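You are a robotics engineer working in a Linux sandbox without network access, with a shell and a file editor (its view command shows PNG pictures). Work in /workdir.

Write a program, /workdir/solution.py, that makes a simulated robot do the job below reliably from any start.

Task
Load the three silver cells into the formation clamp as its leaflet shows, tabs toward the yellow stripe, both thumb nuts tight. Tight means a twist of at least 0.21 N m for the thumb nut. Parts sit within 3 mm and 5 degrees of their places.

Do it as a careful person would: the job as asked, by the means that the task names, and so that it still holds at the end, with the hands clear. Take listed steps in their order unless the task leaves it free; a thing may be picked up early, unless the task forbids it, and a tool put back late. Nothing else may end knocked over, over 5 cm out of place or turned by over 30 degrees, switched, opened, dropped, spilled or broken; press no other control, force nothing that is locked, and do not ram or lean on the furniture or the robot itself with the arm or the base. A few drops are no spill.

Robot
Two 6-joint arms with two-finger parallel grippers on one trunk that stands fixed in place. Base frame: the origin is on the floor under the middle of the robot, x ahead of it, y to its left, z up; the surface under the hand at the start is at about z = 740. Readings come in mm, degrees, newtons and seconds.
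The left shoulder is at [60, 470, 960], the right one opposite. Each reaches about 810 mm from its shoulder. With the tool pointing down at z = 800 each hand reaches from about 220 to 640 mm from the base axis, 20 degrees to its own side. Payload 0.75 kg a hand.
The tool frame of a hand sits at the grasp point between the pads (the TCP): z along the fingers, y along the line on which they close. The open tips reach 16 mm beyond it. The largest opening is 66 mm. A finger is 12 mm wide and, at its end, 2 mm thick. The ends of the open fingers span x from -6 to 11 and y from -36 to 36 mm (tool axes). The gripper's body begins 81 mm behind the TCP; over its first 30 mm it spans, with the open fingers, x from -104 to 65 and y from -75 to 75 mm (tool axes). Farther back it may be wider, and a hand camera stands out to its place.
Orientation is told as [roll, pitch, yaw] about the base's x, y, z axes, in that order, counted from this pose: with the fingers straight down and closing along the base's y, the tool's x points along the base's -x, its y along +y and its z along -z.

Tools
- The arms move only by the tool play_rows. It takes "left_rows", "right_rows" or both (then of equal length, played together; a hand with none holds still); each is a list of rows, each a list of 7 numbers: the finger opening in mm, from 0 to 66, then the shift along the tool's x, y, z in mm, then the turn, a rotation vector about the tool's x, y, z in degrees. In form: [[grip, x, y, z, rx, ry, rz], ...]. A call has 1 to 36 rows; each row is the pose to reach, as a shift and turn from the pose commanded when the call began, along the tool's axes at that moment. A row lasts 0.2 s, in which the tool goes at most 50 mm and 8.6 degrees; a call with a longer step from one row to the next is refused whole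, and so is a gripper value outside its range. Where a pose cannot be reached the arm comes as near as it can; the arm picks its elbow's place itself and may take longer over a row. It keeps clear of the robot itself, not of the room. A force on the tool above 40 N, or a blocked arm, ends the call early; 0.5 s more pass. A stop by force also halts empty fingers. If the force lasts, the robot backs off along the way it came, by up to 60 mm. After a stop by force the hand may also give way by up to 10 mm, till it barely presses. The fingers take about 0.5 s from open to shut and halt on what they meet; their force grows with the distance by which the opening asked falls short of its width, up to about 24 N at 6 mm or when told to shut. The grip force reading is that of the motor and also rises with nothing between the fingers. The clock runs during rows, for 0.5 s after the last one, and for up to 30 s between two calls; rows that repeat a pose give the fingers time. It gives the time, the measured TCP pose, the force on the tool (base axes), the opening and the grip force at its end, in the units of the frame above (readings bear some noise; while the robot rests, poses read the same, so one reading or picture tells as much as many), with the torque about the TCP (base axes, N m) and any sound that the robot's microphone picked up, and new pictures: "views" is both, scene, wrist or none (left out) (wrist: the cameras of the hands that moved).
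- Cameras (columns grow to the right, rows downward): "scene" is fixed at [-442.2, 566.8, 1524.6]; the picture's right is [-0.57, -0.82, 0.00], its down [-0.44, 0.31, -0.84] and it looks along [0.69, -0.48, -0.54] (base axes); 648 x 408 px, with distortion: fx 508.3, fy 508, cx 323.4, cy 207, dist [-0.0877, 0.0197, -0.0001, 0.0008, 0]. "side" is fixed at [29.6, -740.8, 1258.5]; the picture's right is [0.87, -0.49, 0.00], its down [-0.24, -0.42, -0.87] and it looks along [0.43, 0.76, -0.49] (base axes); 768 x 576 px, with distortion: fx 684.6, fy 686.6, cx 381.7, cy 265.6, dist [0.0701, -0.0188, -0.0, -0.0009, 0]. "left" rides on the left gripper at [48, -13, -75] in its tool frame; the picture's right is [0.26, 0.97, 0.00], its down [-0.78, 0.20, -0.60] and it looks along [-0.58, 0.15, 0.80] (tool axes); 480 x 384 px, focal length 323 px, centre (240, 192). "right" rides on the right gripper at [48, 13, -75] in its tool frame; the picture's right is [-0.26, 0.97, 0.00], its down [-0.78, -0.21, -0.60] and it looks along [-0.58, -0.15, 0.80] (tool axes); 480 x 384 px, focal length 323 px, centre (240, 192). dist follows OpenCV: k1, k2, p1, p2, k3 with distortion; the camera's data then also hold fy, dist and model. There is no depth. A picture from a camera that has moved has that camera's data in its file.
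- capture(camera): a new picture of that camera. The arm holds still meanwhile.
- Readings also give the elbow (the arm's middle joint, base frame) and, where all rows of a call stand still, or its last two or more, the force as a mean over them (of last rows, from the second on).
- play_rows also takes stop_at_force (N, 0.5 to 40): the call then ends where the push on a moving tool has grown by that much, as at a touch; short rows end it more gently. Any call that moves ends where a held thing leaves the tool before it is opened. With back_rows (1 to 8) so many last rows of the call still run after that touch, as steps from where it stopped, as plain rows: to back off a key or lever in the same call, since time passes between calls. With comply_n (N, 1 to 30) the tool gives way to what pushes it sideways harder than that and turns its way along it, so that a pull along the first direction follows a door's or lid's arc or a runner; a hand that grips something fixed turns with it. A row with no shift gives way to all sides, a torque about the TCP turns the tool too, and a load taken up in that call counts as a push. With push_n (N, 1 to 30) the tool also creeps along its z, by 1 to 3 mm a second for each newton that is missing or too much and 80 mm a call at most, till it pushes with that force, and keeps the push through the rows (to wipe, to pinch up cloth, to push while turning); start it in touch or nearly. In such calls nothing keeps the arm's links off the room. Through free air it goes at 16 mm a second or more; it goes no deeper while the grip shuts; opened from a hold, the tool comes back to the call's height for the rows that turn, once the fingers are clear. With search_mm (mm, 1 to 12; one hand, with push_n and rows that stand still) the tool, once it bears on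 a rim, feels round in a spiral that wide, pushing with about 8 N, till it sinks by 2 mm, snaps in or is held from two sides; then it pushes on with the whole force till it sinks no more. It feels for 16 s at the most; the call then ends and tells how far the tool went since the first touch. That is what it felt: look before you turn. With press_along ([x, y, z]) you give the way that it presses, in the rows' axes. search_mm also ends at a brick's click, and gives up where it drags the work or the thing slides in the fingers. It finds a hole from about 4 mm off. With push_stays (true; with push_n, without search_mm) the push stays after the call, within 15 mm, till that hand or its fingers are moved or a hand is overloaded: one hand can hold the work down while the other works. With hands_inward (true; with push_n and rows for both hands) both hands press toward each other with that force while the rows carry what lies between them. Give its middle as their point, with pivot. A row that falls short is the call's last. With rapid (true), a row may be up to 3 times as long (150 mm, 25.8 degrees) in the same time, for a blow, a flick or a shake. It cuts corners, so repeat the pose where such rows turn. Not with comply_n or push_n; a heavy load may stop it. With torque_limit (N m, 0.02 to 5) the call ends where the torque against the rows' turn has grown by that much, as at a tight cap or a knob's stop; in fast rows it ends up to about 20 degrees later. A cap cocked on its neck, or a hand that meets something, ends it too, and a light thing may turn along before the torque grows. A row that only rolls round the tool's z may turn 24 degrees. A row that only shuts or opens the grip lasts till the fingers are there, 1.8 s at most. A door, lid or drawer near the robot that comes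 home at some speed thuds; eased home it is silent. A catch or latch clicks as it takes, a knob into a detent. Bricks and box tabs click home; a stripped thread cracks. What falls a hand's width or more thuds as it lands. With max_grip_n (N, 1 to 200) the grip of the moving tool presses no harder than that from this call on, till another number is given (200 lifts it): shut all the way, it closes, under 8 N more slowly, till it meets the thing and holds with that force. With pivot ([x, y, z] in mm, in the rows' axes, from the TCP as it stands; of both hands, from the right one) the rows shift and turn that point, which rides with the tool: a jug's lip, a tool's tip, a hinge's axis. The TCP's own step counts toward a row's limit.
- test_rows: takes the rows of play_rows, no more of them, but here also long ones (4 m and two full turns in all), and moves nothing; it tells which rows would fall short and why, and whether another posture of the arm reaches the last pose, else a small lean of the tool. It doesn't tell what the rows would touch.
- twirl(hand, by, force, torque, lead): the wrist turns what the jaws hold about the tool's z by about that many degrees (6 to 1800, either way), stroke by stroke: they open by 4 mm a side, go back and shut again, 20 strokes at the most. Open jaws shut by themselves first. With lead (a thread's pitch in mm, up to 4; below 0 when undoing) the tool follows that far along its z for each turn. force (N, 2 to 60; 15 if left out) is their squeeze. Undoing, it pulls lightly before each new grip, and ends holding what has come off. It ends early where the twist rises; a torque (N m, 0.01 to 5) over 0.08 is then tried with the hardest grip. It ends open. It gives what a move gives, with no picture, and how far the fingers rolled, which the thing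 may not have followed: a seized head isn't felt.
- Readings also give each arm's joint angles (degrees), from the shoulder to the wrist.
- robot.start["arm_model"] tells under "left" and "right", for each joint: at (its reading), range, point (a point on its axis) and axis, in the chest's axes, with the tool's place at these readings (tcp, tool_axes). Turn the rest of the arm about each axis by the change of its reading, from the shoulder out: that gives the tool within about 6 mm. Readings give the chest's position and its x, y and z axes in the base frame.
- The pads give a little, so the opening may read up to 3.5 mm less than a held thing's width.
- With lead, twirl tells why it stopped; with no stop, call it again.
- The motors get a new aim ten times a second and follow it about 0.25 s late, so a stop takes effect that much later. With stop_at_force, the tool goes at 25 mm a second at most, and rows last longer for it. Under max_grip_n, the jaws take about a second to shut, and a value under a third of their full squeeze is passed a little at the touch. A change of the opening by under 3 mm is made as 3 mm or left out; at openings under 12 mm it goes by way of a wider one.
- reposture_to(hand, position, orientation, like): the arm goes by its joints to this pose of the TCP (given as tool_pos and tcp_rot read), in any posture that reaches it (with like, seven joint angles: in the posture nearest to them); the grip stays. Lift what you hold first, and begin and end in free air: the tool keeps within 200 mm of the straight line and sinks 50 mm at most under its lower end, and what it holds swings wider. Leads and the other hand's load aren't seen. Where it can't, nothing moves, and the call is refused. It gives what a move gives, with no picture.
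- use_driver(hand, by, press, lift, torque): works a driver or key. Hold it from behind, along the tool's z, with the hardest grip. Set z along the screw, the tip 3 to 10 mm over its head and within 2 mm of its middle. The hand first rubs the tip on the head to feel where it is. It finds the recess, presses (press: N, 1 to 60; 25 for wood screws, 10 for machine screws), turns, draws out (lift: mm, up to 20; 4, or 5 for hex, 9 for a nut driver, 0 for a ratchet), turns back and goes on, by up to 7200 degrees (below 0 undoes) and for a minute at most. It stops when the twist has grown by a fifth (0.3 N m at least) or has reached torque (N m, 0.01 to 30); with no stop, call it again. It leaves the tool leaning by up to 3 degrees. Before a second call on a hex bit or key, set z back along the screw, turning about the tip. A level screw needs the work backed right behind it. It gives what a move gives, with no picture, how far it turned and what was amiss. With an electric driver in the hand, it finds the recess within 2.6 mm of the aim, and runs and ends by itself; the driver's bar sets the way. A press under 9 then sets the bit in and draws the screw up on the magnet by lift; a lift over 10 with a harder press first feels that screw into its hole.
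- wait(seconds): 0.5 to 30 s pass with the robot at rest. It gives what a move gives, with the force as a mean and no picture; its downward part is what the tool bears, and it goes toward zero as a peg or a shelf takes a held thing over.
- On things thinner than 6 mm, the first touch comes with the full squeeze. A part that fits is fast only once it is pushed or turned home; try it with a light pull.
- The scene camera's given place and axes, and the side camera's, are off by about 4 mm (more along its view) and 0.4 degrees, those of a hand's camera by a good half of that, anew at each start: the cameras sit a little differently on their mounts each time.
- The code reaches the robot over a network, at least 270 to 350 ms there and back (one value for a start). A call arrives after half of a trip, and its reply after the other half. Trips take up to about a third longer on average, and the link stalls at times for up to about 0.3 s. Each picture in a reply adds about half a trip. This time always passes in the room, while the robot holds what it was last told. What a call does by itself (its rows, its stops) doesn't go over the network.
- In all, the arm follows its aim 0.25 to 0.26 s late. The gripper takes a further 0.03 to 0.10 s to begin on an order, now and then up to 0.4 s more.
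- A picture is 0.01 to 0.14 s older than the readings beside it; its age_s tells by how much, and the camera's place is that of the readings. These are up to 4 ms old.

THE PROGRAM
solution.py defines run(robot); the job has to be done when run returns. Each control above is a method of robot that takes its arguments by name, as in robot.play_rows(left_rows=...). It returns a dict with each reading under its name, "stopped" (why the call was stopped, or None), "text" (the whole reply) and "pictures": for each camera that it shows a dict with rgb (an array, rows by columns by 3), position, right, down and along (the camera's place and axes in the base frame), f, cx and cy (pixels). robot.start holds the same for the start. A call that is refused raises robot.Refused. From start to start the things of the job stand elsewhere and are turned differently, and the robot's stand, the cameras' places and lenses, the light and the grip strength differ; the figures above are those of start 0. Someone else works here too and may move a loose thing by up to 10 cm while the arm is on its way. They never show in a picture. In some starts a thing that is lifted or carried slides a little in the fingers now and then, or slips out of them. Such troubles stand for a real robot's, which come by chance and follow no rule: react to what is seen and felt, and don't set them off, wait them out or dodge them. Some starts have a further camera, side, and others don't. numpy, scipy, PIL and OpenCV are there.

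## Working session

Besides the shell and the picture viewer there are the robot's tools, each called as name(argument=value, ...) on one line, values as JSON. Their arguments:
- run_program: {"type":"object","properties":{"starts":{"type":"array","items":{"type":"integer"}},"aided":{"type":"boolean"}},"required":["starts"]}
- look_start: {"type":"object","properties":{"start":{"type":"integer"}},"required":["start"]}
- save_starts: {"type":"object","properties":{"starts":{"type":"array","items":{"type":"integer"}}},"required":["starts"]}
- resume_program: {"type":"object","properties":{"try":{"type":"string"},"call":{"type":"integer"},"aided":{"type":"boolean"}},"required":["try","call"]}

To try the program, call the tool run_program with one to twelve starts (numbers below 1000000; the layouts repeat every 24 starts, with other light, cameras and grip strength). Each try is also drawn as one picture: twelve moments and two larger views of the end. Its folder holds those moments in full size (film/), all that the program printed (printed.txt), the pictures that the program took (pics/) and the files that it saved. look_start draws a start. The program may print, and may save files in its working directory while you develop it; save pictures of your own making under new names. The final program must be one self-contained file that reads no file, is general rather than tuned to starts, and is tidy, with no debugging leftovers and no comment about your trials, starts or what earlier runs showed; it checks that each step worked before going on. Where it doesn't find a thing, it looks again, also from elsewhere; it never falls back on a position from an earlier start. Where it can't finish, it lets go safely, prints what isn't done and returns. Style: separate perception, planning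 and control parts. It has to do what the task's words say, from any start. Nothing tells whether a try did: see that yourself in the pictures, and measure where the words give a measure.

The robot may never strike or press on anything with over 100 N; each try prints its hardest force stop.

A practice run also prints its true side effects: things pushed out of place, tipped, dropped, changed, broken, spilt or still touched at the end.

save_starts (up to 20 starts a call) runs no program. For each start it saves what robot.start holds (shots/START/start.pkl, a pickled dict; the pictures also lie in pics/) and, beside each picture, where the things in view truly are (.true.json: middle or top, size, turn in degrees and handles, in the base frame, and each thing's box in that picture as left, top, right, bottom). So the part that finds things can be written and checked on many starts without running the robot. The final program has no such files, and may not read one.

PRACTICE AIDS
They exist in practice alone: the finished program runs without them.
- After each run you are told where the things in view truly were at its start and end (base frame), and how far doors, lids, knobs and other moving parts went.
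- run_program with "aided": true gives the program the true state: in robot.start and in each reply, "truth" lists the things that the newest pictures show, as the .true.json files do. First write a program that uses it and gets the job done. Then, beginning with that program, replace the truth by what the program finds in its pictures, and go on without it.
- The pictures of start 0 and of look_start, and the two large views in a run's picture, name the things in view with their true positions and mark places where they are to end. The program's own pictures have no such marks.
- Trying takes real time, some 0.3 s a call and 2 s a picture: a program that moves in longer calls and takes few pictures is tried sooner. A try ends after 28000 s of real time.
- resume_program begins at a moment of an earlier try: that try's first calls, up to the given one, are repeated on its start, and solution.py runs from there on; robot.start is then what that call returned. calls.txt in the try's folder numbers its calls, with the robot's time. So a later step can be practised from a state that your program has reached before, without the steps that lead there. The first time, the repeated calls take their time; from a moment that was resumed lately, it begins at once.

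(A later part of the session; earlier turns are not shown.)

```bash
cd /workdir && cat src/f_kinematics.py src/g_planner.py
```

```text
# ======================================================================
# Planning: the arms' kinematics
# ======================================================================

MOVING_JOINTS = [0, 1, 3, 4, 5, 6]
LEAST_BEND = 6.0


class Kinematics:
    """Forward and inverse kinematics of one arm with a spherical wrist (angles in degrees)."""

    def __init__(self, start, side):
        model = start["arm_model"][side]
        chest = pose(start["chest position"], orthonormal(np.array(start["chest axes"]).T))
        self.limits = np.array(model["range"], float)[MOVING_JOINTS]
        self.points = apply(chest, np.array(model["point"])[MOVING_JOINTS])
        self.axes = unit(np.array(model["axis"])[MOVING_JOINTS]) @ chest[:3, :3].T
        self.home = chest @ pose(model["tcp"], orthonormal(np.array(model["tool_axes"]).T))
        self.home, self.axes, self.points = self.chain(-np.array(model["at"])[MOVING_JOINTS])
        self.shoulder, elbow, wrist = self.points[[1, 2, 4]]
        self.hand_length = np.linalg.norm(self.home[:3, 3] - wrist)
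        self.links = np.linalg.norm([elbow - self.shoulder, wrist - elbow], axis=1)
        self.outward = unit(np.cross(self.axes[1], UP))
        self.slopes = [np.arctan2(link @ UP, link @ self.outward)
                       for link in (elbow - self.shoulder, wrist - elbow)]
        self.limits[2, 0] = max(self.limits[2, 0], np.degrees(self.slopes[1] - self.slopes[0]) + LEAST_BEND)
        roll, bend = self.axes[3], self.axes[4]
        self.wrist_axes = orthonormal(np.array([roll, bend, np.cross(roll, bend)]).T)

    def chain(self, joints):
        """The tool's pose, and each joint's axis and a point on it."""
        moved, axes, points = np.eye(4), [], []
        for axis, point, spin in zip(self.axes, self.points, turn(self.axes, joints)):
            axes.append(moved[:3, :3] @ axis)
            points.append(apply(moved, point))
            moved = moved @ pose(point - spin @ point, spin)
        return moved @ self.home, np.array(axes), np.array(points)

    def tool(self, joints):
        return self.chain(joints)[0]

    def jacobian(self, joints, offset):
        """Nudge of a frame that rides at that offset from the TCP, for a degree of each joint."""
        tool, axes, points = self.chain(joints)
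        return np.radians(np.vstack([np.cross(axes, apply(tool, offset) - points).T, axes.T]))

    def wrist(self, tool):
        return tool[..., :3, 3] - self.hand_length * tool[..., :3, 2]

    def slack(self, joints):
        """How much farther the arm could stretch from these joint angles."""
        bend = np.maximum(np.radians(joints[..., 2]) + self.slopes[0] - self.slopes[1], 0)
        return self.links.sum() * (1 - np.cos(bend / 2))

    def joints(self, tool):
        """Joint angles for poses, elbow up; as stretched as can be where they are too far."""
        wrist = self.wrist(tool) - self.shoulder
        upper, fore = self.links
        span = np.clip(np.linalg.norm(wrist, axis=-1), 1.0, (upper + fore) * np.cos(np.radians(LEAST_BEND / 2)))
        heading = np.arctan2(np.cross(self.outward, wrist) @ self.axes[0], wrist @ self.outward)
        rise = np.arctan2(wrist[..., 2], np.hypot(wrist[..., 0], wrist[..., 1]))
        lift = np.arccos(np.clip((upper ** 2 + span ** 2 - fore ** 2) / (2 * upper * span), -1, 1))
        dip = np.arccos(np.clip((fore ** 2 + span ** 2 - upper ** 2) / (2 * fore * span), -1, 1))
        shoulder, forearm = self.slopes[0] - rise - lift, self.slopes[1] - rise + dip
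        undone = (rotation(-forearm[..., None] * self.axes[1])
                  @ rotation(-heading[..., None] * self.axes[0]))
        rest = self.wrist_axes.T @ undone @ tool[..., :3, :3] @ self.home[:3, :3].T @ self.wrist_axes
        sense = np.sign(self.axes[5] @ self.axes[3])
        return np.degrees(np.stack([
            heading, shoulder, forearm - shoulder, np.arctan2(rest[..., 1, 0], -rest[..., 2, 0]),
            np.arccos(np.clip(rest[..., 0, 0], -1, 1)),
            sense * np.arctan2(rest[..., 0, 1], rest[..., 0, 2])], -1))


# ======================================================================
# Planning: paths and viewpoints
# ======================================================================

LEAST_SLACK = 7.0
LEAST_ROOM = (8, 2.5, 8, 8, 8, 12)
STEEPEST_LEAN = 68.0
CARRYING_HEIGHT = 35.0
# The robot keeps its hands out of the space behind this x and below this z of its own frame.
TRUNK_CORNER = (190.0, 842.0)


def trunk_heights(arm):
    """The space that the robot keeps for itself, as heights over the work area."""
    cells = apply(inverse(arm.calibration.base()), Relief.grid(0))
    return np.where(cells[..., 0] < TRUNK_CORNER[0], TRUNK_CORNER[1] - cells[..., 2], TABLE_LEVEL)


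def hand_skin(opening):
    """Points on the hand, in tool axes."""
    out = [BODY_SKIN]
    for side in (-1, 1):
        corners = finger_corners(opening, side)
        for upper, lower in zip(corners, corners[1:]):
            for share in np.linspace(0, 1, 1 + int((lower[0, 2] - upper[0, 2]) / 5), endpoint=False):
                ring = (lower + share * (upper - lower))[[0, 1, 3, 2]]
                out += [ring, (ring + np.roll(ring, 1, 0)) / 2]
    return np.vstack(out)


BODY_SKIN = surface_points([Prism(rectangle(x0, x1, y0, y1), z0, z1)
                            for (x0, y0, z0), (x1, y1, z1) in HAND_BOXES], 11.0)


def ground_gap(tool, opening):
    """How far the lowest finger tip is above the kit board or the table."""
    corners = apply(tool, np.vstack([finger_corners(opening, side)[-1] for side in (-1, 1)]))
    return (corners[:, 2] - np.where(BOARD.depth_at(corners) > 0, 0, TABLE_LEVEL)).min()


def hand_pose(position, yaw, lean=0.0):
    """The tool pointing down, its camera on the -x side at yaw 0, leaning about its closing axis."""
    return pose(position, turn(UP, yaw) @ turn(Y_AXIS, lean) @ FINGERS_DOWN)


def within_reach(arm, tool):
    """The pose, drawn toward the arm's shoulder as far as it must be."""
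    toward = unit((apply(arm.calibration.base(), arm.kinematics.shoulder) - tool[:3, 3]) * (1, 1, 0))
    choices = pose(np.arange(0, 400, 2)[:, None] * toward) @ tool
    return choices[np.argmax(arm.kinematics.slack(arm.calibration.joints_for(choices)) > LEAST_SLACK - 2)]


def sweep(arm, start, goal):
    """Poses from one to another: the wrist goes straight, and the hand turns the way its joints allow."""
    spin = Rotation.from_matrix(goal[:3, :3] @ start[:3, :3].T).as_quat()
    yaw = (np.degrees(2 * np.arctan2(spin[2], spin[3])) + 180) % 360 - 180
    tilt = rotation_vector(turn(UP, -yaw) @ goal[:3, :3] @ start[:3, :3].T)
    shares = np.linspace(0, 1, 25)
    wrists = np.linspace(arm.kinematics.wrist(start), arm.kinematics.wrist(goal), len(shares))
    ways = []
    for way in (yaw, yaw - np.copysign(360, yaw)):
        axes = turn(UP, way * shares) @ rotation(tilt * shares[:, None]) @ start[:3, :3]
        ways.append(pose(wrists + arm.kinematics.hand_length * axes[:, :, 2], axes))
    return min(ways, key=lambda way: np.sum(np.diff(arm.calibration.joints_for(way), axis=0) ** 2))


def path(arm, goal, relief):
    """Joint angles that take the hand over everything to a pose; with a part in it, no higher than need be."""
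    start, skin = arm.tool, hand_skin(arm.grip if arm.held is None else arm.opening)
    if arm.held is not None:
        skin = np.vstack([skin, apply(arm.hold, SKINS[arm.held.kind][::5])])
    across = sweep(arm, start, goal)
    points = np.array([apply(tool, skin) for tool in across])
    needed = across[:, 2, 3] + (relief.under(points, 14) + 16 - points[..., 2]).max(1)
    if arm.held is None:
        across[:, 2, 3] = np.maximum(across[:, 2, 3], needed.max())
    else:
        needed = np.maximum(needed, across[:, 2, 3] + CARRYING_HEIGHT - points[..., 2].min(1))
        needed[[0, -1]] = np.maximum(needed, across[:, 2, 3])[[0, -1]]
        marks = np.r_[0, np.cumsum(np.linalg.norm(np.diff(points[..., :2], axis=0), axis=2).max(1))]
        across[:, 2, 3] = (needed - np.maximum(np.abs(marks - marks[:, None]) - 12, 0)).max(1)
    tools = [*np.linspace(start, across[0], 6)[1:], *across[1:-1], *np.linspace(across[-1], goal, 6)]
    joints = arm.calibration.joints_for(np.array([within_reach(arm, tool) for tool in tools]))
    return np.clip(joints, *(arm.kinematics.limits + (1, -1)).T)


def strain(arm, tools, rise, care=1.0):
    """How awkward poses are for an arm that also has to rise from them; infinite where it can't."""
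    cost, (low, high) = 0, arm.kinematics.limits.T
    for height in (0, rise):
        joints = arm.calibration.joints_for(raised(tools, height))
        slack, room = arm.kinematics.slack(joints), np.minimum(joints - low, high - joints)
        possible = (slack > LEAST_SLACK) & (room > LEAST_ROOM).all(-1) & (joints[..., 4] > 15)
        cost = np.maximum(cost, np.where(possible, (np.maximum(40 - slack, 0) / 16) ** 2, np.inf))
    lean = np.degrees(np.arccos(np.clip(-tools[..., 2, 2], -1, 1)))
    gaze = np.degrees(np.arccos(np.clip(-tools[..., 2, :3] @ arm.calibration.mount[:3, 2], -1, 1)))
    cost = cost + (lean / 22) ** 2 + np.maximum(lean - 54, 0) / 2 + (np.maximum(gaze - 38, 0) / 14) ** 2
    return np.where(lean < STEEPEST_LEAN, care * cost, np.inf)


def crowding(tools, opening, relief):
    """How close the hand comes to things in each of some poses; infinite where it meets one."""
    skin, costs = hand_skin(opening), [np.zeros(0)]
    margin = np.clip(0.2 * (PINCH[2] - skin[:, 2]) - 4, -4, 5)
    for first in range(0, len(tools), 500):
        some = tools[first:first + 500]
        points = skin @ some[:, :3, :3].transpose(0, 2, 1) + some[:, None, :3, 3]
        meets, grazes, nears = ((points[..., 2] - margin < relief.under(points, radius)) for radius in (2, 6, 12))
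        cost = grazes.any(1) + 6.0 * grazes[:, margin > 4].any(1) + 1.5 * nears[:, margin > 4].any(1)
        costs.append(np.where(meets.any(1), np.inf, cost))
    return np.concatenate(costs)


def possible(arm, tool, opening, relief):
    """Whether the arm can take the hand to a pose, clear of everything."""
    return (strain(arm, tool[None], 0) + crowding(tool[None], opening, relief))[0] < np.inf


def viewpoints(arms, point, relief, distance=170):
    """(arm, pose) pairs that show a point, the easiest first and each from another side."""
    found = []
    for arm in arms:
        for yaw in range(0, 360, 45):
            tools = np.array([hand_pose(point, yaw, lean) for lean in range(-10, 41, 10)])
            tools = tools @ pose(-apply(arm.calibration.mount, (0, -0.15 * distance, distance)))
            costs = strain(arm, tools, 30) + crowding(raised(tools, -20), FULL_OPENING, relief)
            found.append((costs.min(), arm, tools[costs.argmin()]))
    return [(arm, tool) for cost, arm, tool in sorted(found, key=lambda row: row[0]) if cost < np.inf]


def stroke_for(arms, point):
    """The arm, its first pose and the arc for the easiest clockwise strokes about a point."""
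    options = []
    for arm, lean in product(arms, range(-28, 29, 2)):
        tools = np.array([hand_pose(point, yaw, lean) @ pose(-PINCH) for yaw in range(0, -360, -15)])
        costs = strain(arm, tools, 20)
        for arc in range(45, 241, 15):
            worst = np.max([np.roll(costs, -n) for n in range(arc // 15 + 1)], 0)
            options.append((worst.min() + 200 / arc + abs(lean) * arc / 900, arm, tools[worst.argmin()], arc))
    cost, *stroke = min(options, key=lambda option: option[0])
    return stroke if cost < np.inf else None


# ======================================================================
# Planning: grasps, and relays where one grasp won't do
# ======================================================================

FINGER_GAP = 7.0
RELAY_COST = 5.0
FAILURE_COST = 3.0
BLINDNESS_COST = 4.0
FIRST_STROKE = 60
# A part that lies upside down is stood on its edge, at this tilt, and left to tip onto its foot.
TOPPLING_TILT = {"carrier": 74, "plate": 74, "cell": 74, "nut": 96}


@dataclass(frozen=True, eq=False)
class Grasp:
    """An arm with a grip, and the tool's pose in the part's frame."""
    arm: object
    grip: Grip
    tool: np.ndarray

    def resembles(self, other):
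        return self.arm is other.arm and self.grip == other.grip and gap(self.tool, other.tool)[1] < 7

    def shows_an_end(self):
        """Whether the hand's camera sees an end of a bar that is held so."""
        ends = apply(inverse(self.tool @ self.arm.calibration.mount), [(0, -BAR_REACH, 8), (0, BAR_REACH, 8)])
        return (np.abs(ends[:, :2]) < (0.7, 0.55) * ends[:, 2:]).all(1).any()


@dataclass
class Move:
    """One hand takes a part to its place, to a relay, or onto its edge to turn it over.

    The hand comes down in the pose approach, in the frame that the part has as source.
    """
    cost: float
    part: Thing
    grasp: Grasp
    source: np.ndarray
    approach: np.ndarray
    opening: float
    destination: np.ndarray
    final: bool

    @property
    def topples(self):
        return 60 < tilt_of(self.destination) < 120


def grasps(arms, kind, inverted):
    """The grasps of a part from above, or from below if it lies upside down."""
    spec, out = KINDS[kind], []
    leans = range(-104, 105, 8) if kind == "spring" else range(-48, 49, 4) if inverted else range(-44, 45, 4)
    for arm, grip, side, lean in product(arms, spec.grips, (0,) if spec.round else (0, 180), leans):
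        tool = hand_pose(grip.point, grip.yaw + side, lean + 180 * inverted) @ pose(spec.depth * UP - PINCH)
        lift = 0 if spec.round else 3 * abs(np.sin(np.radians(lean)))
        out.append(Grasp(arm, grip, raised(tool, -lift - 1.5 if inverted else lift)))
    return out


def skews(kind):
    """(yaw, roll, pitch) by which the hand may be off a grasp, since the part gives way.

    Closing the fingers undoes yaw and roll; a round part undoes pitch when it is set down.
    """
    if KINDS[kind].round:
        return [(yaw, 0, pitch) for yaw in (0, -15, 15, -30, 30) for pitch in (0, -12, 12, -24, 24)
                if kind == "spring" and abs(pitch) < 20 or kind == "nut" and not yaw]
    return [(yaw, roll, 0) for yaw in (0, -8, 8, -16, 16, -24, 24) for roll in (0, -4, 4)]


def skewing(tools, yaw, roll, pitch):
    """The motions that turn hands about their finger tips by a skew."""
    closing, tips = tools[:, :3, 1], tools[:, :3, :3] @ PINCH + tools[:, :3, 3]
    axes = turn(UP, yaw) @ turn(np.cross(UP, closing), roll) @ turn(closing, pitch)
    return pose(tips, axes) @ pose(-tips)


def symmetries(kind):
    """The turns that leave a part looking the same."""
    yaws = np.arange(0, 360, 15 if KINDS[kind].round else 180 if kind == "bar" else 360)
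    return pose(axes=turn(UP, yaws))


def pinched(hold, grasp):
    """A part's pose in the tool's frame once the pads have centred it and squared it up."""
    across, point = grasp.tool[:3, 1], apply(hold, grasp.grip.point)
    axes = swing(hold[:3, :3] @ across, Y_AXIS) @ hold[:3, :3]
    return pose(point * (1, 0, 1) - axes @ grasp.grip.point, axes)


def footprint(kind):
    outline = SHAPES[kind][0].outline
    return np.vstack([np.insert(along_outline(outline * size, 8)[0], 2, 0, 1) for size in (1, 0.5)])


def free_spots(kind, relief, attitude):
    """Flat poses over which a part in an attitude can lie on the kit board, clear of everything else."""
    spacing, yaws = (35, [0]) if KINDS[kind].round else (14, range(0, 360, 15))
    places = np.mgrid[-165:140:spacing, -295:301:spacing, 0:1].reshape(3, -1).T
    spots = []
    for yaw in yaws:
        points = places[:, None] + apply(attitude, footprint(kind)) @ turn(UP, yaw).T
        free = (relief.under(points, 10).max(1) < 0.5) & (relief.under(points, 30).max(1) < 60)
        borne = (BOARD.depth_at(points) > 3).mean(1) > (0.99 if KINDS[kind].round else 0.8)
        spots.append(pose(places[free & borne], turn(UP, yaw)))
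    spots = np.concatenate(spots)
    return spots[np.random.default_rng(0).permutation(len(spots))[:900]]


def standing(kind, attitude):
    """A part's pose in an attitude, with its lowest point at height zero."""
    return raised(attitude, -apply(attitude, SKINS[kind])[:, 2].min())


def on_edge(kind):
    """The pose, over its flat one, from which a part tips onto its foot."""
    edge = np.array([SHAPES[kind][0].outline[:, 0].max(), 0, 0])
    return standing(kind, pose(edge, turn(Y_AXIS, TOPPLING_TILT[kind])) @ pose(-edge))


class Router:
    """Finds the cheapest series of grasps that takes a part to its place, or that turns it over.

    Costs are tabled by station and by grasp, each for the best of the part's symmetries.
    """

    def __init__(self, arms, scene, part, goal, failed=()):
        self.part, self.kind, self.goal = part, part.kind, goal
        self.here, self.elsewhere = scene.relief(), scene.relief(part)
        self.inverted = part.kind in TOPPLING_TILT and upside_down(part.pose)
        self.arms, self.grasps = arms, grasps(arms, part.kind, self.inverted)
        self.tools = np.array([grasp.tool for grasp in self.grasps])
        self.sides = np.array([arms.index(grasp.arm) for grasp in self.grasps])
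        self.grip_costs = np.array([grasp.grip.cost + FAILURE_COST * sum(map(grasp.resembles, failed))
                                    + BLINDNESS_COST * (part.kind == "bar" and not grasp.shows_an_end())
                                    for grasp in self.grasps])
        self.openings = np.array([grasp.grip.width + 2 * FINGER_GAP for grasp in self.grasps])
        self.turns = symmetries(part.kind)

    def rate(self, tools, relief=None, rise=45, care=1.0, wider=0.0):
        """Costs of hand poses, whose last index is the grasp's; with a relief, of crowding too."""
        costs = np.full(tools.shape[:-2], np.inf)
        for side, arm in enumerate(self.arms):
            chosen = (self.sides == side) & (tools[..., 2, 2] < -np.cos(np.radians(STEEPEST_LEAN)))
            costs[chosen] = strain(arm, tools[chosen], rise, care)
        for opening in set(self.openings) if relief else ():
            chosen = (self.openings == opening) & (costs < 40)
            costs[chosen] += crowding(tools[chosen], min(opening + wider, FULL_OPENING), relief)
        return np.where(costs < 40, costs, np.inf)

    def hands(self, frame):
        return (frame @ self.turns)[:, None] @ self.tools

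    def picks(self, skew):
        """For each grasp with a skew: its cost, the part's pose as taken, the hand's, its opening."""
        yaw, roll, pitch = skew
        sources = self.part.pose @ self.turns
        if self.kind == "spring":
            sources = np.concatenate([sources, sources @ pose(KINDS["spring"].height * UP, turn(X_AXIS, 180))])
        tools, wider = sources[:, None] @ self.tools, 0.3 * abs(yaw)
        motions = skewing(tools.reshape(-1, 4, 4), *skew).reshape(tools.shape)
        costs = self.rate(motions @ tools, self.here, wider=wider)
        best, each = costs.argmin(0), np.arange(len(self.grasps))
        costs, motions = costs[best, each], motions[best, each]
        if yaw:
            swung = np.array([apply(motion @ self.part.pose, thinned(SKINS[self.kind], 300)) for motion in motions])
            costs[(self.elsewhere.under(swung, 2) > swung[..., 2] + 5).any(1)] = np.inf
        costs += self.grip_costs + (abs(yaw) / 4 + abs(roll) + abs(pitch) / 8)
        return costs, sources[best], motions @ tools[best, each], self.openings + wider

    def onward(self, spots, finish):
        """For each grasp, the cost of going on by way of relays, and the spots on that way."""
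        cost, ways = np.full(len(finish), np.inf), [[]] * len(finish)
        for _ in range(3):
            leaving = spots + np.minimum(finish, cost) + self.grip_costs
            via = spots + leaving.min(1, keepdims=True) + RELAY_COST
            ways = [[spot] + ([] if finish[grasp] <= cost[grasp] else ways[grasp])
                    for spot, grasp in ((spot, leaving[spot].argmin()) for spot in via.argmin(0))]
            cost = via.min(0)
        return cost, ways

    def move(self, cost, pick, index, destination, final):
        _, sources, tools, openings = pick
        return Move(cost, self.part, self.grasps[index], sources[index], inverse(sources[index]) @ tools[index],
                    min(openings[index], FULL_OPENING), destination, final)

    def stations(self):
        """The poses in which the part, the way up that it is, can be set aside."""
        attitude = standing(self.kind, TURNED_OVER) if self.inverted else np.eye(4)
        return free_spots(self.kind, self.elsewhere, attitude) @ attitude

    def spot_for(self, grasp):
        """The free spot at which a grasp can best set the part down, or None."""
        index = np.flatnonzero((self.sides == self.arms.index(grasp.arm))
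                               & (self.tools == grasp.tool).all((1, 2)))
        places = self.stations()[:300 * len(index)]
        costs = np.array([self.rate(self.hands(place))[:, index].min() for place in places])
        for spot in costs.argsort()[:20]:
            costs = self.rate(self.hands(places[spot]), self.elsewhere)[:, index]
            if costs.min() < np.inf:
                return places[spot] @ self.turns[costs.argmin()]
        return None

    def endings(self):
        """The poses in which a way may end, and the cost of each grasp in each of them."""
        if self.inverted:
            spots = free_spots(self.kind, self.elsewhere, np.eye(4))[:900 // len(self.turns)]
            poses = (spots[:, None] @ self.turns @ on_edge(self.kind)).reshape(-1, 4, 4)
            if self.kind == "nut":
                poses = np.concatenate([poses @ flat_pose(0, 0, 0, yaw) for yaw in (90, 270)])
            tools = poses[:, None] @ self.tools
            return poses, np.where(np.abs(tools[..., 2, 1]) < 0.1, self.rate(tools, self.elsewhere), np.inf)
        poses = self.goal @ self.turns
        costs = self.rate(poses[:, None] @ self.tools, self.elsewhere, POST_TOP + 15 - self.goal[2, 3], care=2)
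        if self.kind == "nut":
            costs = np.max([np.roll(costs, n, 0) for n in range(FIRST_STROKE // 15 + 1)], 0)
        return poses, np.where([grasp.grip.final for grasp in self.grasps], costs, np.inf)

    def first_move(self):
        """The first move of the best way, or None where there is no way."""
        poses, ends = self.endings()
        finish, options, best = ends.min(0, initial=np.inf), [], None
        for skew in skews(self.kind):
            options.append(self.picks(skew))
            totals = options[-1][0] + finish
            if not skew[2] and totals.min() < (best.cost if best else np.inf):
                index = totals.argmin()
                best = self.move(totals[index], options[-1], index, poses[ends[:, index].argmin()], not self.inverted)
            if best and best.cost < RELAY_COST + 1:
                return best
        places = self.stations()
        spots = np.array([self.rate(self.hands(place)).min(0) for place in places])
        starts, checked = np.array([option[0] for option in options]), {}
        while len(places):
            cost, ways = self.onward(spots, finish)
            option, index = np.unravel_index((starts + cost).argmin(), starts.shape)
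            total = starts[option, index] + cost[index]
            if total >= (best.cost if best else np.inf):
                break
            if all(spot in checked for spot in ways[index]):
                spot = ways[index][0]
                return self.move(total, options[option], index, places[spot] @ self.turns[checked[spot][index]], False)
            for spot in ways[index]:
                costs = self.rate(self.hands(places[spot]), self.elsewhere)
                spots[spot], checked[spot] = costs.min(0), costs.argmin(0)
        return best
```

```bash
cd /workdir && cat src/h_arm.py src/i_worker.py
```

```text
# ======================================================================
# Control: moving one arm
# ======================================================================


class Setback(Exception):
    """A step did not work, but may on another attempt."""


class Halt(Setback):
    """A move ended before its last row."""


class Arm:
    """Moves one hand to true poses, allowing for the sag and friction of its joints."""

    # Degrees by which a joint's command lies beyond its reading at rest, and the width of the
    # band about that within which its friction holds it still. Both are learnt anew on the way.
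    SAG = np.array([0, -1.1, -0.6, 0, 0, 0])
    PLAY = np.array([0.55, 1.4, 0.6, 0.16, 0.26, 0.6])
    EASING = np.array([0.88, 0.94, 0.98, 1.0])

    def __init__(self, robot, side):
        self.robot, self.side = robot, side
        self.sign = 1 if side == "left" else -1
        self.kinematics = Kinematics(robot.start, side)
        self.reply = robot.start
        self.reading = tool_reading(robot.start, side)
        self.nominal_mount = inverse(self.reading) @ camera_reading(robot.start["pictures"][side])
        self.calibration = Calibration(self.kinematics, self.nominal_mount)
        self.reset_command()
        self.grip, self.squeeze = FULL_OPENING, None
        self.held, self.hold, self.slipped = None, None, False

    @property
    def tool(self):
        return self.calibration.true_tool(self.reading)

    @property
    def opening(self):
        return self.reply[self.side + "_gripper_width"]

    @property
    def twist(self):
        """The torque with which the last joint turns the hand clockwise, its own friction included."""
        return -float(np.dot(self.reply[self.side + "_wrist_torque"], self.reading[:3, 2]))

    @property
    def joints(self):
        return self.kinematics.joints(self.reading)

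    @property
    def lead(self):
        return self.command - self.joints

    def reset_command(self):
        """Takes the command to be that of the arm at rest, as it is after a stop."""
        self.command = self.joints + self.SAG
        self.lower, self.upper = self.SAG - self.PLAY / 2, self.SAG + self.PLAY / 2

    def read(self, reply):
        self.reply, self.reading = reply, tool_reading(reply, self.side)
        self.calibration.travel(self.reading)
        if self.held is not None:
            self.held.pose = self.tool @ self.hold
        return reply

    def picture(self):
        return self.robot.capture(camera=self.side)["pictures"][self.side]

    def play(self, commands, **options):
        """Commands a series of joint angles, one a row, in one call; tells what stopped it."""
        commands = np.clip(commands, *(self.kinematics.limits + (0.2, -0.2)).T)
        origin = inverse(self.kinematics.tool(self.command))
        steps = [origin @ self.kinematics.tool(command) for command in commands]
        rows = [[float(self.grip), *step[:3, 3].tolist(),
                 *np.degrees(rotation_vector(step[:3, :3])).tolist()] for step in steps]
        try:
            reply = self.read(self.robot.play_rows(**{self.side + "_rows": rows}, **options))
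        except self.robot.Refused as refusal:
            raise Setback(f"a move was refused: {refusal}") from refusal
        stopped = reply["stopped"] or ("out of reach" in reply["text"] and "out of reach")
        self.command = commands[-1]
        if stopped:
            self.reset_command()
        if stopped and "left the tool" in stopped:
            self.slipped = True
            raise Setback(f"something slipped out of the {self.side} hand")
        return stopped

    def learn(self, moved):
        """Takes the leads, after the joints turned by so much in free air, for their bands' edges."""
        lead, least, most = self.lead, 0.5 * self.PLAY, 1.8 * self.PLAY
        rising, falling = (moved > 0.12) | (lead > self.upper), (moved < -0.12) | (lead < self.lower)
        self.upper = self.upper + 0.7 * rising * (lead - self.upper)
        self.lower = self.lower + 0.7 * falling * (lead - self.lower)
        width = np.clip(self.upper - self.lower, least, most)
        self.lower = np.where(rising, self.upper - width, self.lower)
        self.upper = self.lower + width

    def commands_for(self, path):
        """The commands that take the joints along a path, against their friction."""
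        lead, commands = self.lead, []
        for before, here in zip([self.joints, *path], path):
            lead = np.clip(lead + 5 * (here - before), self.lower, self.upper)
            commands.append(here + lead)
        return np.array(commands)

    def follow(self, route, speed=30.0, free=True, **options):
        """Goes through a list of joint angles at up to that many mm a row, easing in and out."""
        route = [self.joints] + list(route)
        route = np.array([route[0]] + [joints for a, b in zip(route, route[1:])
                                       for joints in np.linspace(a, b, 2 + int(np.abs(b - a).max() / 10))[1:]])
        tools = [self.kinematics.tool(joints) for joints in route]
        legs = [gap(a, b) for a, b in zip(tools, tools[1:])]
        marks = np.r_[0, np.cumsum([max(mm, 5 * degrees, 1e-4) / speed for mm, degrees in legs])]
        pace = np.r_[0.5, np.ones(int(np.ceil(marks[-1]))), 0.4, 0.05, 0.02]
        stations = np.cumsum(pace) * marks[-1] / pace.sum()
        commands = self.commands_for(np.array([np.interp(stations, marks, column) for column in route.T]).T)
        for first in range(0, len(commands), 34):
            stopped = self.play(commands[first:first + 34], **options)
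            if stopped:
                raise Halt(f"the {self.side} arm was stopped: {stopped}")
        if free and gap(tools[0], tools[-1])[0] > 90:
            drift = 0.7 * (route[-1] - self.joints)
            self.lower, self.upper = self.lower + drift, self.upper + drift
        elif free:
            self.learn(self.joints - route[0])

    def slopes(self, frame):
        """Nudge, in the kit's axes, of a frame that rides with the tool, for a degree of each joint."""
        into = np.kron(np.eye(2), self.calibration.base()[:3, :3])
        return into @ self.kinematics.jacobian(self.joints, frame[:3, 3])

    def turns_for(self, frame, step, shoulders=(0, 1)):
        """The joint turns that nudge a frame by a small step, and the play to take up before.

        The waist and shoulder stick, so the wrist stands in for them at the price of a slight
        tilt where they would have to reverse.
        """
        lead = self.lead
        scale = np.r_[0.4, 0.4, 0.6, np.radians([1.0, 1.0, 0.25])]
        slopes, wanted = self.slopes(frame) / scale[:, None], step / scale
        effort = np.diag([6.0, 1.0, 0.5, 0.1, 0.1, 0.1])
        options = []
        for waist, shoulder in product((0, 1), shoulders):
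            used = slopes * (waist, shoulder, 1, 1, 1, 1)
            turns = np.linalg.solve(used.T @ used + effort, used.T @ wanted)
            play = np.where(turns > 0, np.maximum(self.upper - lead, 0),
                            np.minimum(self.lower - lead, 0)) * (np.abs(turns) > 0.04)
            cost = np.sum((wanted - used @ turns) ** 2) + turns @ effort @ turns + 3 * np.abs(play[:2]).sum()
            options.append((cost, turns, play * (0.8, 0.85, 0.6, 0, 0, 0.5)))
        return min(options, key=lambda option: option[0])[1:]

    def trim(self, frame, step, pressing=False):
        """Nudges a frame that rides with the tool by a small step."""
        before, turns = self.joints, sum(self.turns_for(frame, step))
        shares = np.r_[np.linspace(0, self.EASING[0], 2 + int(np.abs(turns).max() / 1.2))[1:-1], self.EASING]
        if not self.play(self.command + turns * shares[:, None]) and not pressing:
            self.learn(self.joints - before)

    def feel(self, frame, target, sway, rows=24):
        """Lowers a frame slowly toward a target while the wrist circles it by up to sway mm."""
        turns, play = self.turns_for(frame, self.correction(frame, target), shoulders=(1,))
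        wrist = np.vstack([np.zeros((3, 2)), np.linalg.pinv(self.slopes(frame)[[0, 1, 5], 3:])[:, :2]])
        commands = []
        for n in range(1, rows + 1):
            circling = sway * np.sin(np.pi * n / rows) * np.array([np.cos(1.1 * n), np.sin(1.1 * n)])
            commands.append(self.command + play * min(1, n / 3) + turns * min(1, 1.6 * n / rows)
                            + wrist @ circling)
        self.play(commands)

    def seek(self, radius):
        """Presses down lightly and feels round for a hole."""
        down = self.kinematics.tool(self.command)[:3, :3].T @ -UP
        self.play([self.command] * 3, push_n=4, search_mm=radius, press_along=down.tolist())
        self.reset_command()

    def correction(self, frame, target):
        """The step that takes a frame to its target, less the share that is mere scatter."""
        step = difference(target, self.tool @ frame)
        step[:3] -= 0.4 * shortened(step[:3], 1.2)
        return step

    def glide(self, goal, speed=15.0, free=True):
        """Takes the tool straight to a pose close by."""
        start = self.tool
        step = difference(goal, start)
        joints = self.calibration.joints_for(np.array([nudged(start, step * n / 6) for n in range(7)]))
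        if self.kinematics.slack(joints[-1]) < 1:
            raise Setback(f"the {self.side} arm does not reach so far")
        self.follow(self.joints + joints[1:] - joints[0], speed, free)

    def circling(self, centre, degrees, drop):
        """Joint angles that turn the hand about the vertical through a point."""
        shares = np.linspace(0, 1, 25)
        spins = pose(centre - drop * shares[:, None] * UP, turn(UP, degrees * shares)) @ pose(-centre)
        joints = self.calibration.joints_for(spins @ self.tool)
        return self.joints + joints[1:] - joints[0]

    def screw(self, centre, degrees, speed, **options):
        """Turns what the hand grips clockwise; tells how far, and if a torque limit ended the turn."""
        before = self.tool
        try:
            self.follow(self.circling(centre, -degrees, PITCH * degrees / 360), speed, False, **options)
            resisted = False
        except Halt as halt:
            if "torque" not in str(halt):
                raise
            resisted = True
        return -yaw_of(turn(UP, degrees / 2) @ self.tool[:3, :3] @ before[:3, :3].T) + degrees / 2, resisted

    def wring(self, centre, enough):
        """Turns what the hand grips on in small steps, though the pads slip; tells the greatest twist read."""
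        twists = []
        for commands in self.commands_for(self.circling(centre, -48, 0)).reshape(-1, 2, 6):
            self.play(commands)
            twists.append(self.twist)
            if twists[-1] > enough:
                break
        return max(twists)

    def idle_twist(self):
        """The twist that is read when the empty hand turns in free air."""
        rolls = self.kinematics.joints(self.kinematics.tool(self.command) @ pose(axes=turn(UP, np.arange(0, 19, 3))))
        twists = []
        for first in (1, 3, 5):
            self.play(rolls[[first, first + 1, first + 1]])
            twists.append(self.twist)
        self.play(rolls[[4, 2, 0]])
        return np.mean(twists)

    def rise(self, height, direction=UP, free=True):
        self.glide(within_reach(self, pose(height * direction) @ self.tool), free=free)

    def miss(self, frame, target, span):
        """How far sideways a frame that rides with the tool is off its target, out to a span."""
        step = difference(target, self.tool @ frame)
        swing_out = np.cross(step[3:], span * target[:3, 1])
        return max(np.linalg.norm((step[:3] + side * swing_out)[:2]) for side in (-1, 1))

    def align(self, frame, target, span, tolerance, tries=7, pressing=False):
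        """Trims until a frame that rides with the tool is near its target; tells if it is."""
        for n in range(tries + 1):
            step = self.correction(frame, target)
            if self.miss(frame, target, span) < tolerance * (1 + n / 10) and abs(step[2]) < 2:
                return True
            if n < tries:
                self.trim(frame, step, pressing)
        return False

    def sink(self, frame, target, near=1.0, push=5.0):
        """Lowers a frame till it is near a target or held up; tells how many mm above it it stays."""
        owed = 0.0
        for _ in range(6):
            height = (self.tool @ frame)[2, 3]
            if height - target[2, 3] < near or owed > 0.8 * push:
                break
            step = self.correction(frame, target)
            step[2] = max(step[2] - 0.7, owed - push)
            self.trim(frame, step, pressing=True)
            owed = max(0.0, owed - step[2] - height + (self.tool @ frame)[2, 3])
        return (self.tool @ frame)[2, 3] - target[2, 3]

    def relax(self):
        """Takes back what the command lies beyond the joints' friction."""
        lead = self.lead
        eased = np.clip(lead, self.lower - 0.15, self.upper + 0.15)
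        if np.abs(eased - lead).max() > 0.1:
            self.play([self.joints + eased] * 2)

    def set_grip(self, opening, squeeze=200, rows=3):
        self.grip = float(np.clip(opening, 0, FULL_OPENING))
        options = {} if squeeze == self.squeeze else {"max_grip_n": squeeze}
        self.squeeze = squeeze
        return self.play([self.command] * rows, **options)


# ======================================================================
# Control: looking about
# ======================================================================

# Poses as (x, y, z, yaw, lean): the first two lists in the robot's frame for the left arm and mirrored
# for the right one, the others in the kit's frame.
PARKED = (300, 380, 1020, 0, 0)
OVERVIEWS = [(320, 110, 1075, -25, 14), (290, 70, 1090, -8, 0), (330, 30, 1020, -40, 10), (330, 200, 1050, 20, 10)]
SURVEY = {
    "right": [(-110, -330, 190, 80, 0), (-190, -130, 190, 0, 0), (-20, -130, 200, -90, 0), (-50, -360, 190, 10, 0),
              (-85, -390, 200, 0, 20), (-210, -300, 220, 0, 0)],
    "left": [(-90, 330, 190, -80, 0), (-200, 40, 200, 0, 0), (-20, 120, 200, 90, 0), (-190, 260, 220, 0, 0)],
}


class Lookout:
    """Both arms and what is known of the scene."""

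    def __init__(self, robot):
        self.robot, self.scene = robot, Scene()
        self.arms = [Arm(robot, "right"), Arm(robot, "left")]
        self.clamp_doubted = False

    def go_uncalibrated(self, arm, x, y, z, yaw, lean):
        arm.follow([arm.kinematics.joints(hand_pose((x, arm.sign * y, z), arm.sign * yaw, lean))])

    def park(self, arm):
        x, y, z, yaw, _ = PARKED
        goal = arm.calibration.base() @ hand_pose((x, arm.sign * y, z), yaw)
        if gap(arm.tool, goal)[0] > 40:
            arm.follow(path(arm, goal, self.scene.relief(arm.held)))

    def travel(self, arm, goal):
        """Takes a hand to a pose, with the other one out of its way."""
        for other in self.arms:
            if other is not arm:
                self.park(other)
        arm.follow(path(arm, goal, self.scene.relief(arm.held)))

    def look(self, arm):
        """Takes a picture; parts that are not where they were are looked for in it."""
        view = self.scene.observe(arm, arm.picture())
        self.clamp_doubted |= self.scene.clamp_lost
        gone = [part for part in self.scene.parts if part is not arm.held and not part.placed
                and part.expected > 40 and part.agreement < 0.2]
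        if gone:
            self.scene.forget(gone)
            self.scene.discover([view])
        return view

    def inspect(self, point, views=1, distance=170, first=0):
        """Looks at a point from that many sides."""
        for arm, tool in viewpoints(self.arms, point, self.scene.relief(), distance)[first:first + views]:
            self.travel(arm, tool)
            yield self.look(arm)

    def find_clamp(self):
        """Looks at the clamp from afar, in case that it has shifted."""
        self.scene.find_clamp(list(self.inspect(apply(self.scene.base.pose, (-40, 0, 20)), views=3, distance=280)))
        self.clamp_doubted = False

    def find_kit(self, arm):
        """Finds the kit board, and the camera's place on the hand, with one arm."""
        for overview in OVERVIEWS:
            self.go_uncalibrated(arm, *overview)
            picture = arm.picture()
            colour = board_colour(picture)
            if colour is None:
                continue
            shots = [(picture, arm.opening), (self.robot.start["pictures"][arm.side], arm.opening)]
            arm.calibration.mount = mount_from_fingers(shots, arm.nominal_mount, colour)
            if self.scene.find_kit(arm, picture, colour):
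                return
        raise Setback("the clamp and its kit board were not found")

    def sweep_kit(self, arm, shift=(0, 0, 0), twist=0):
        """An arm's views of its half of the kit."""
        views = []
        for x, y, z, yaw, lean in SURVEY[arm.side]:
            self.travel(arm, pose(shift) @ hand_pose((x, y, z), yaw + twist, lean))
            views.append(self.look(arm))
        return views

    def examine(self, views):
        """Finds missing parts in the views, with a closer look at yellow spots that stay unexplained."""
        self.scene.discover(views)
        self.scene.map_ground(views, trunk_heights(self.arms[0]))
        for spot in yellow_spots(views, self.scene.things)[:3]:
            if self.scene.missing("spring") or self.scene.missing("nut"):
                self.scene.discover(views + list(self.inspect(spot, views=2, distance=150)))

    def survey(self):
        """Calibrates both arms against the kit board and finds the parts."""
        views = []
        for arm in self.arms:
            self.go_uncalibrated(arm, *PARKED)
        for arm in self.arms:
            self.find_kit(arm)
            views += self.sweep_kit(arm)
            self.park(arm)
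        self.examine(views)

    def search(self, kind):
        """Looks for missing parts where they were last seen, then for one of a kind all over."""
        while self.scene.last_seen:
            place = self.scene.last_seen.pop()
            if self.scene.incomplete:
                self.examine(list(self.inspect(place, views=3, distance=260)))
        for shift, twist in (((0, 0, 0), 0), ((-25, 30, 30), 30), ((15, -30, 30), -30)):
            if not self.scene.loose(kind):
                self.examine([view for arm in self.arms for view in self.sweep_kit(arm, shift, twist)])
```

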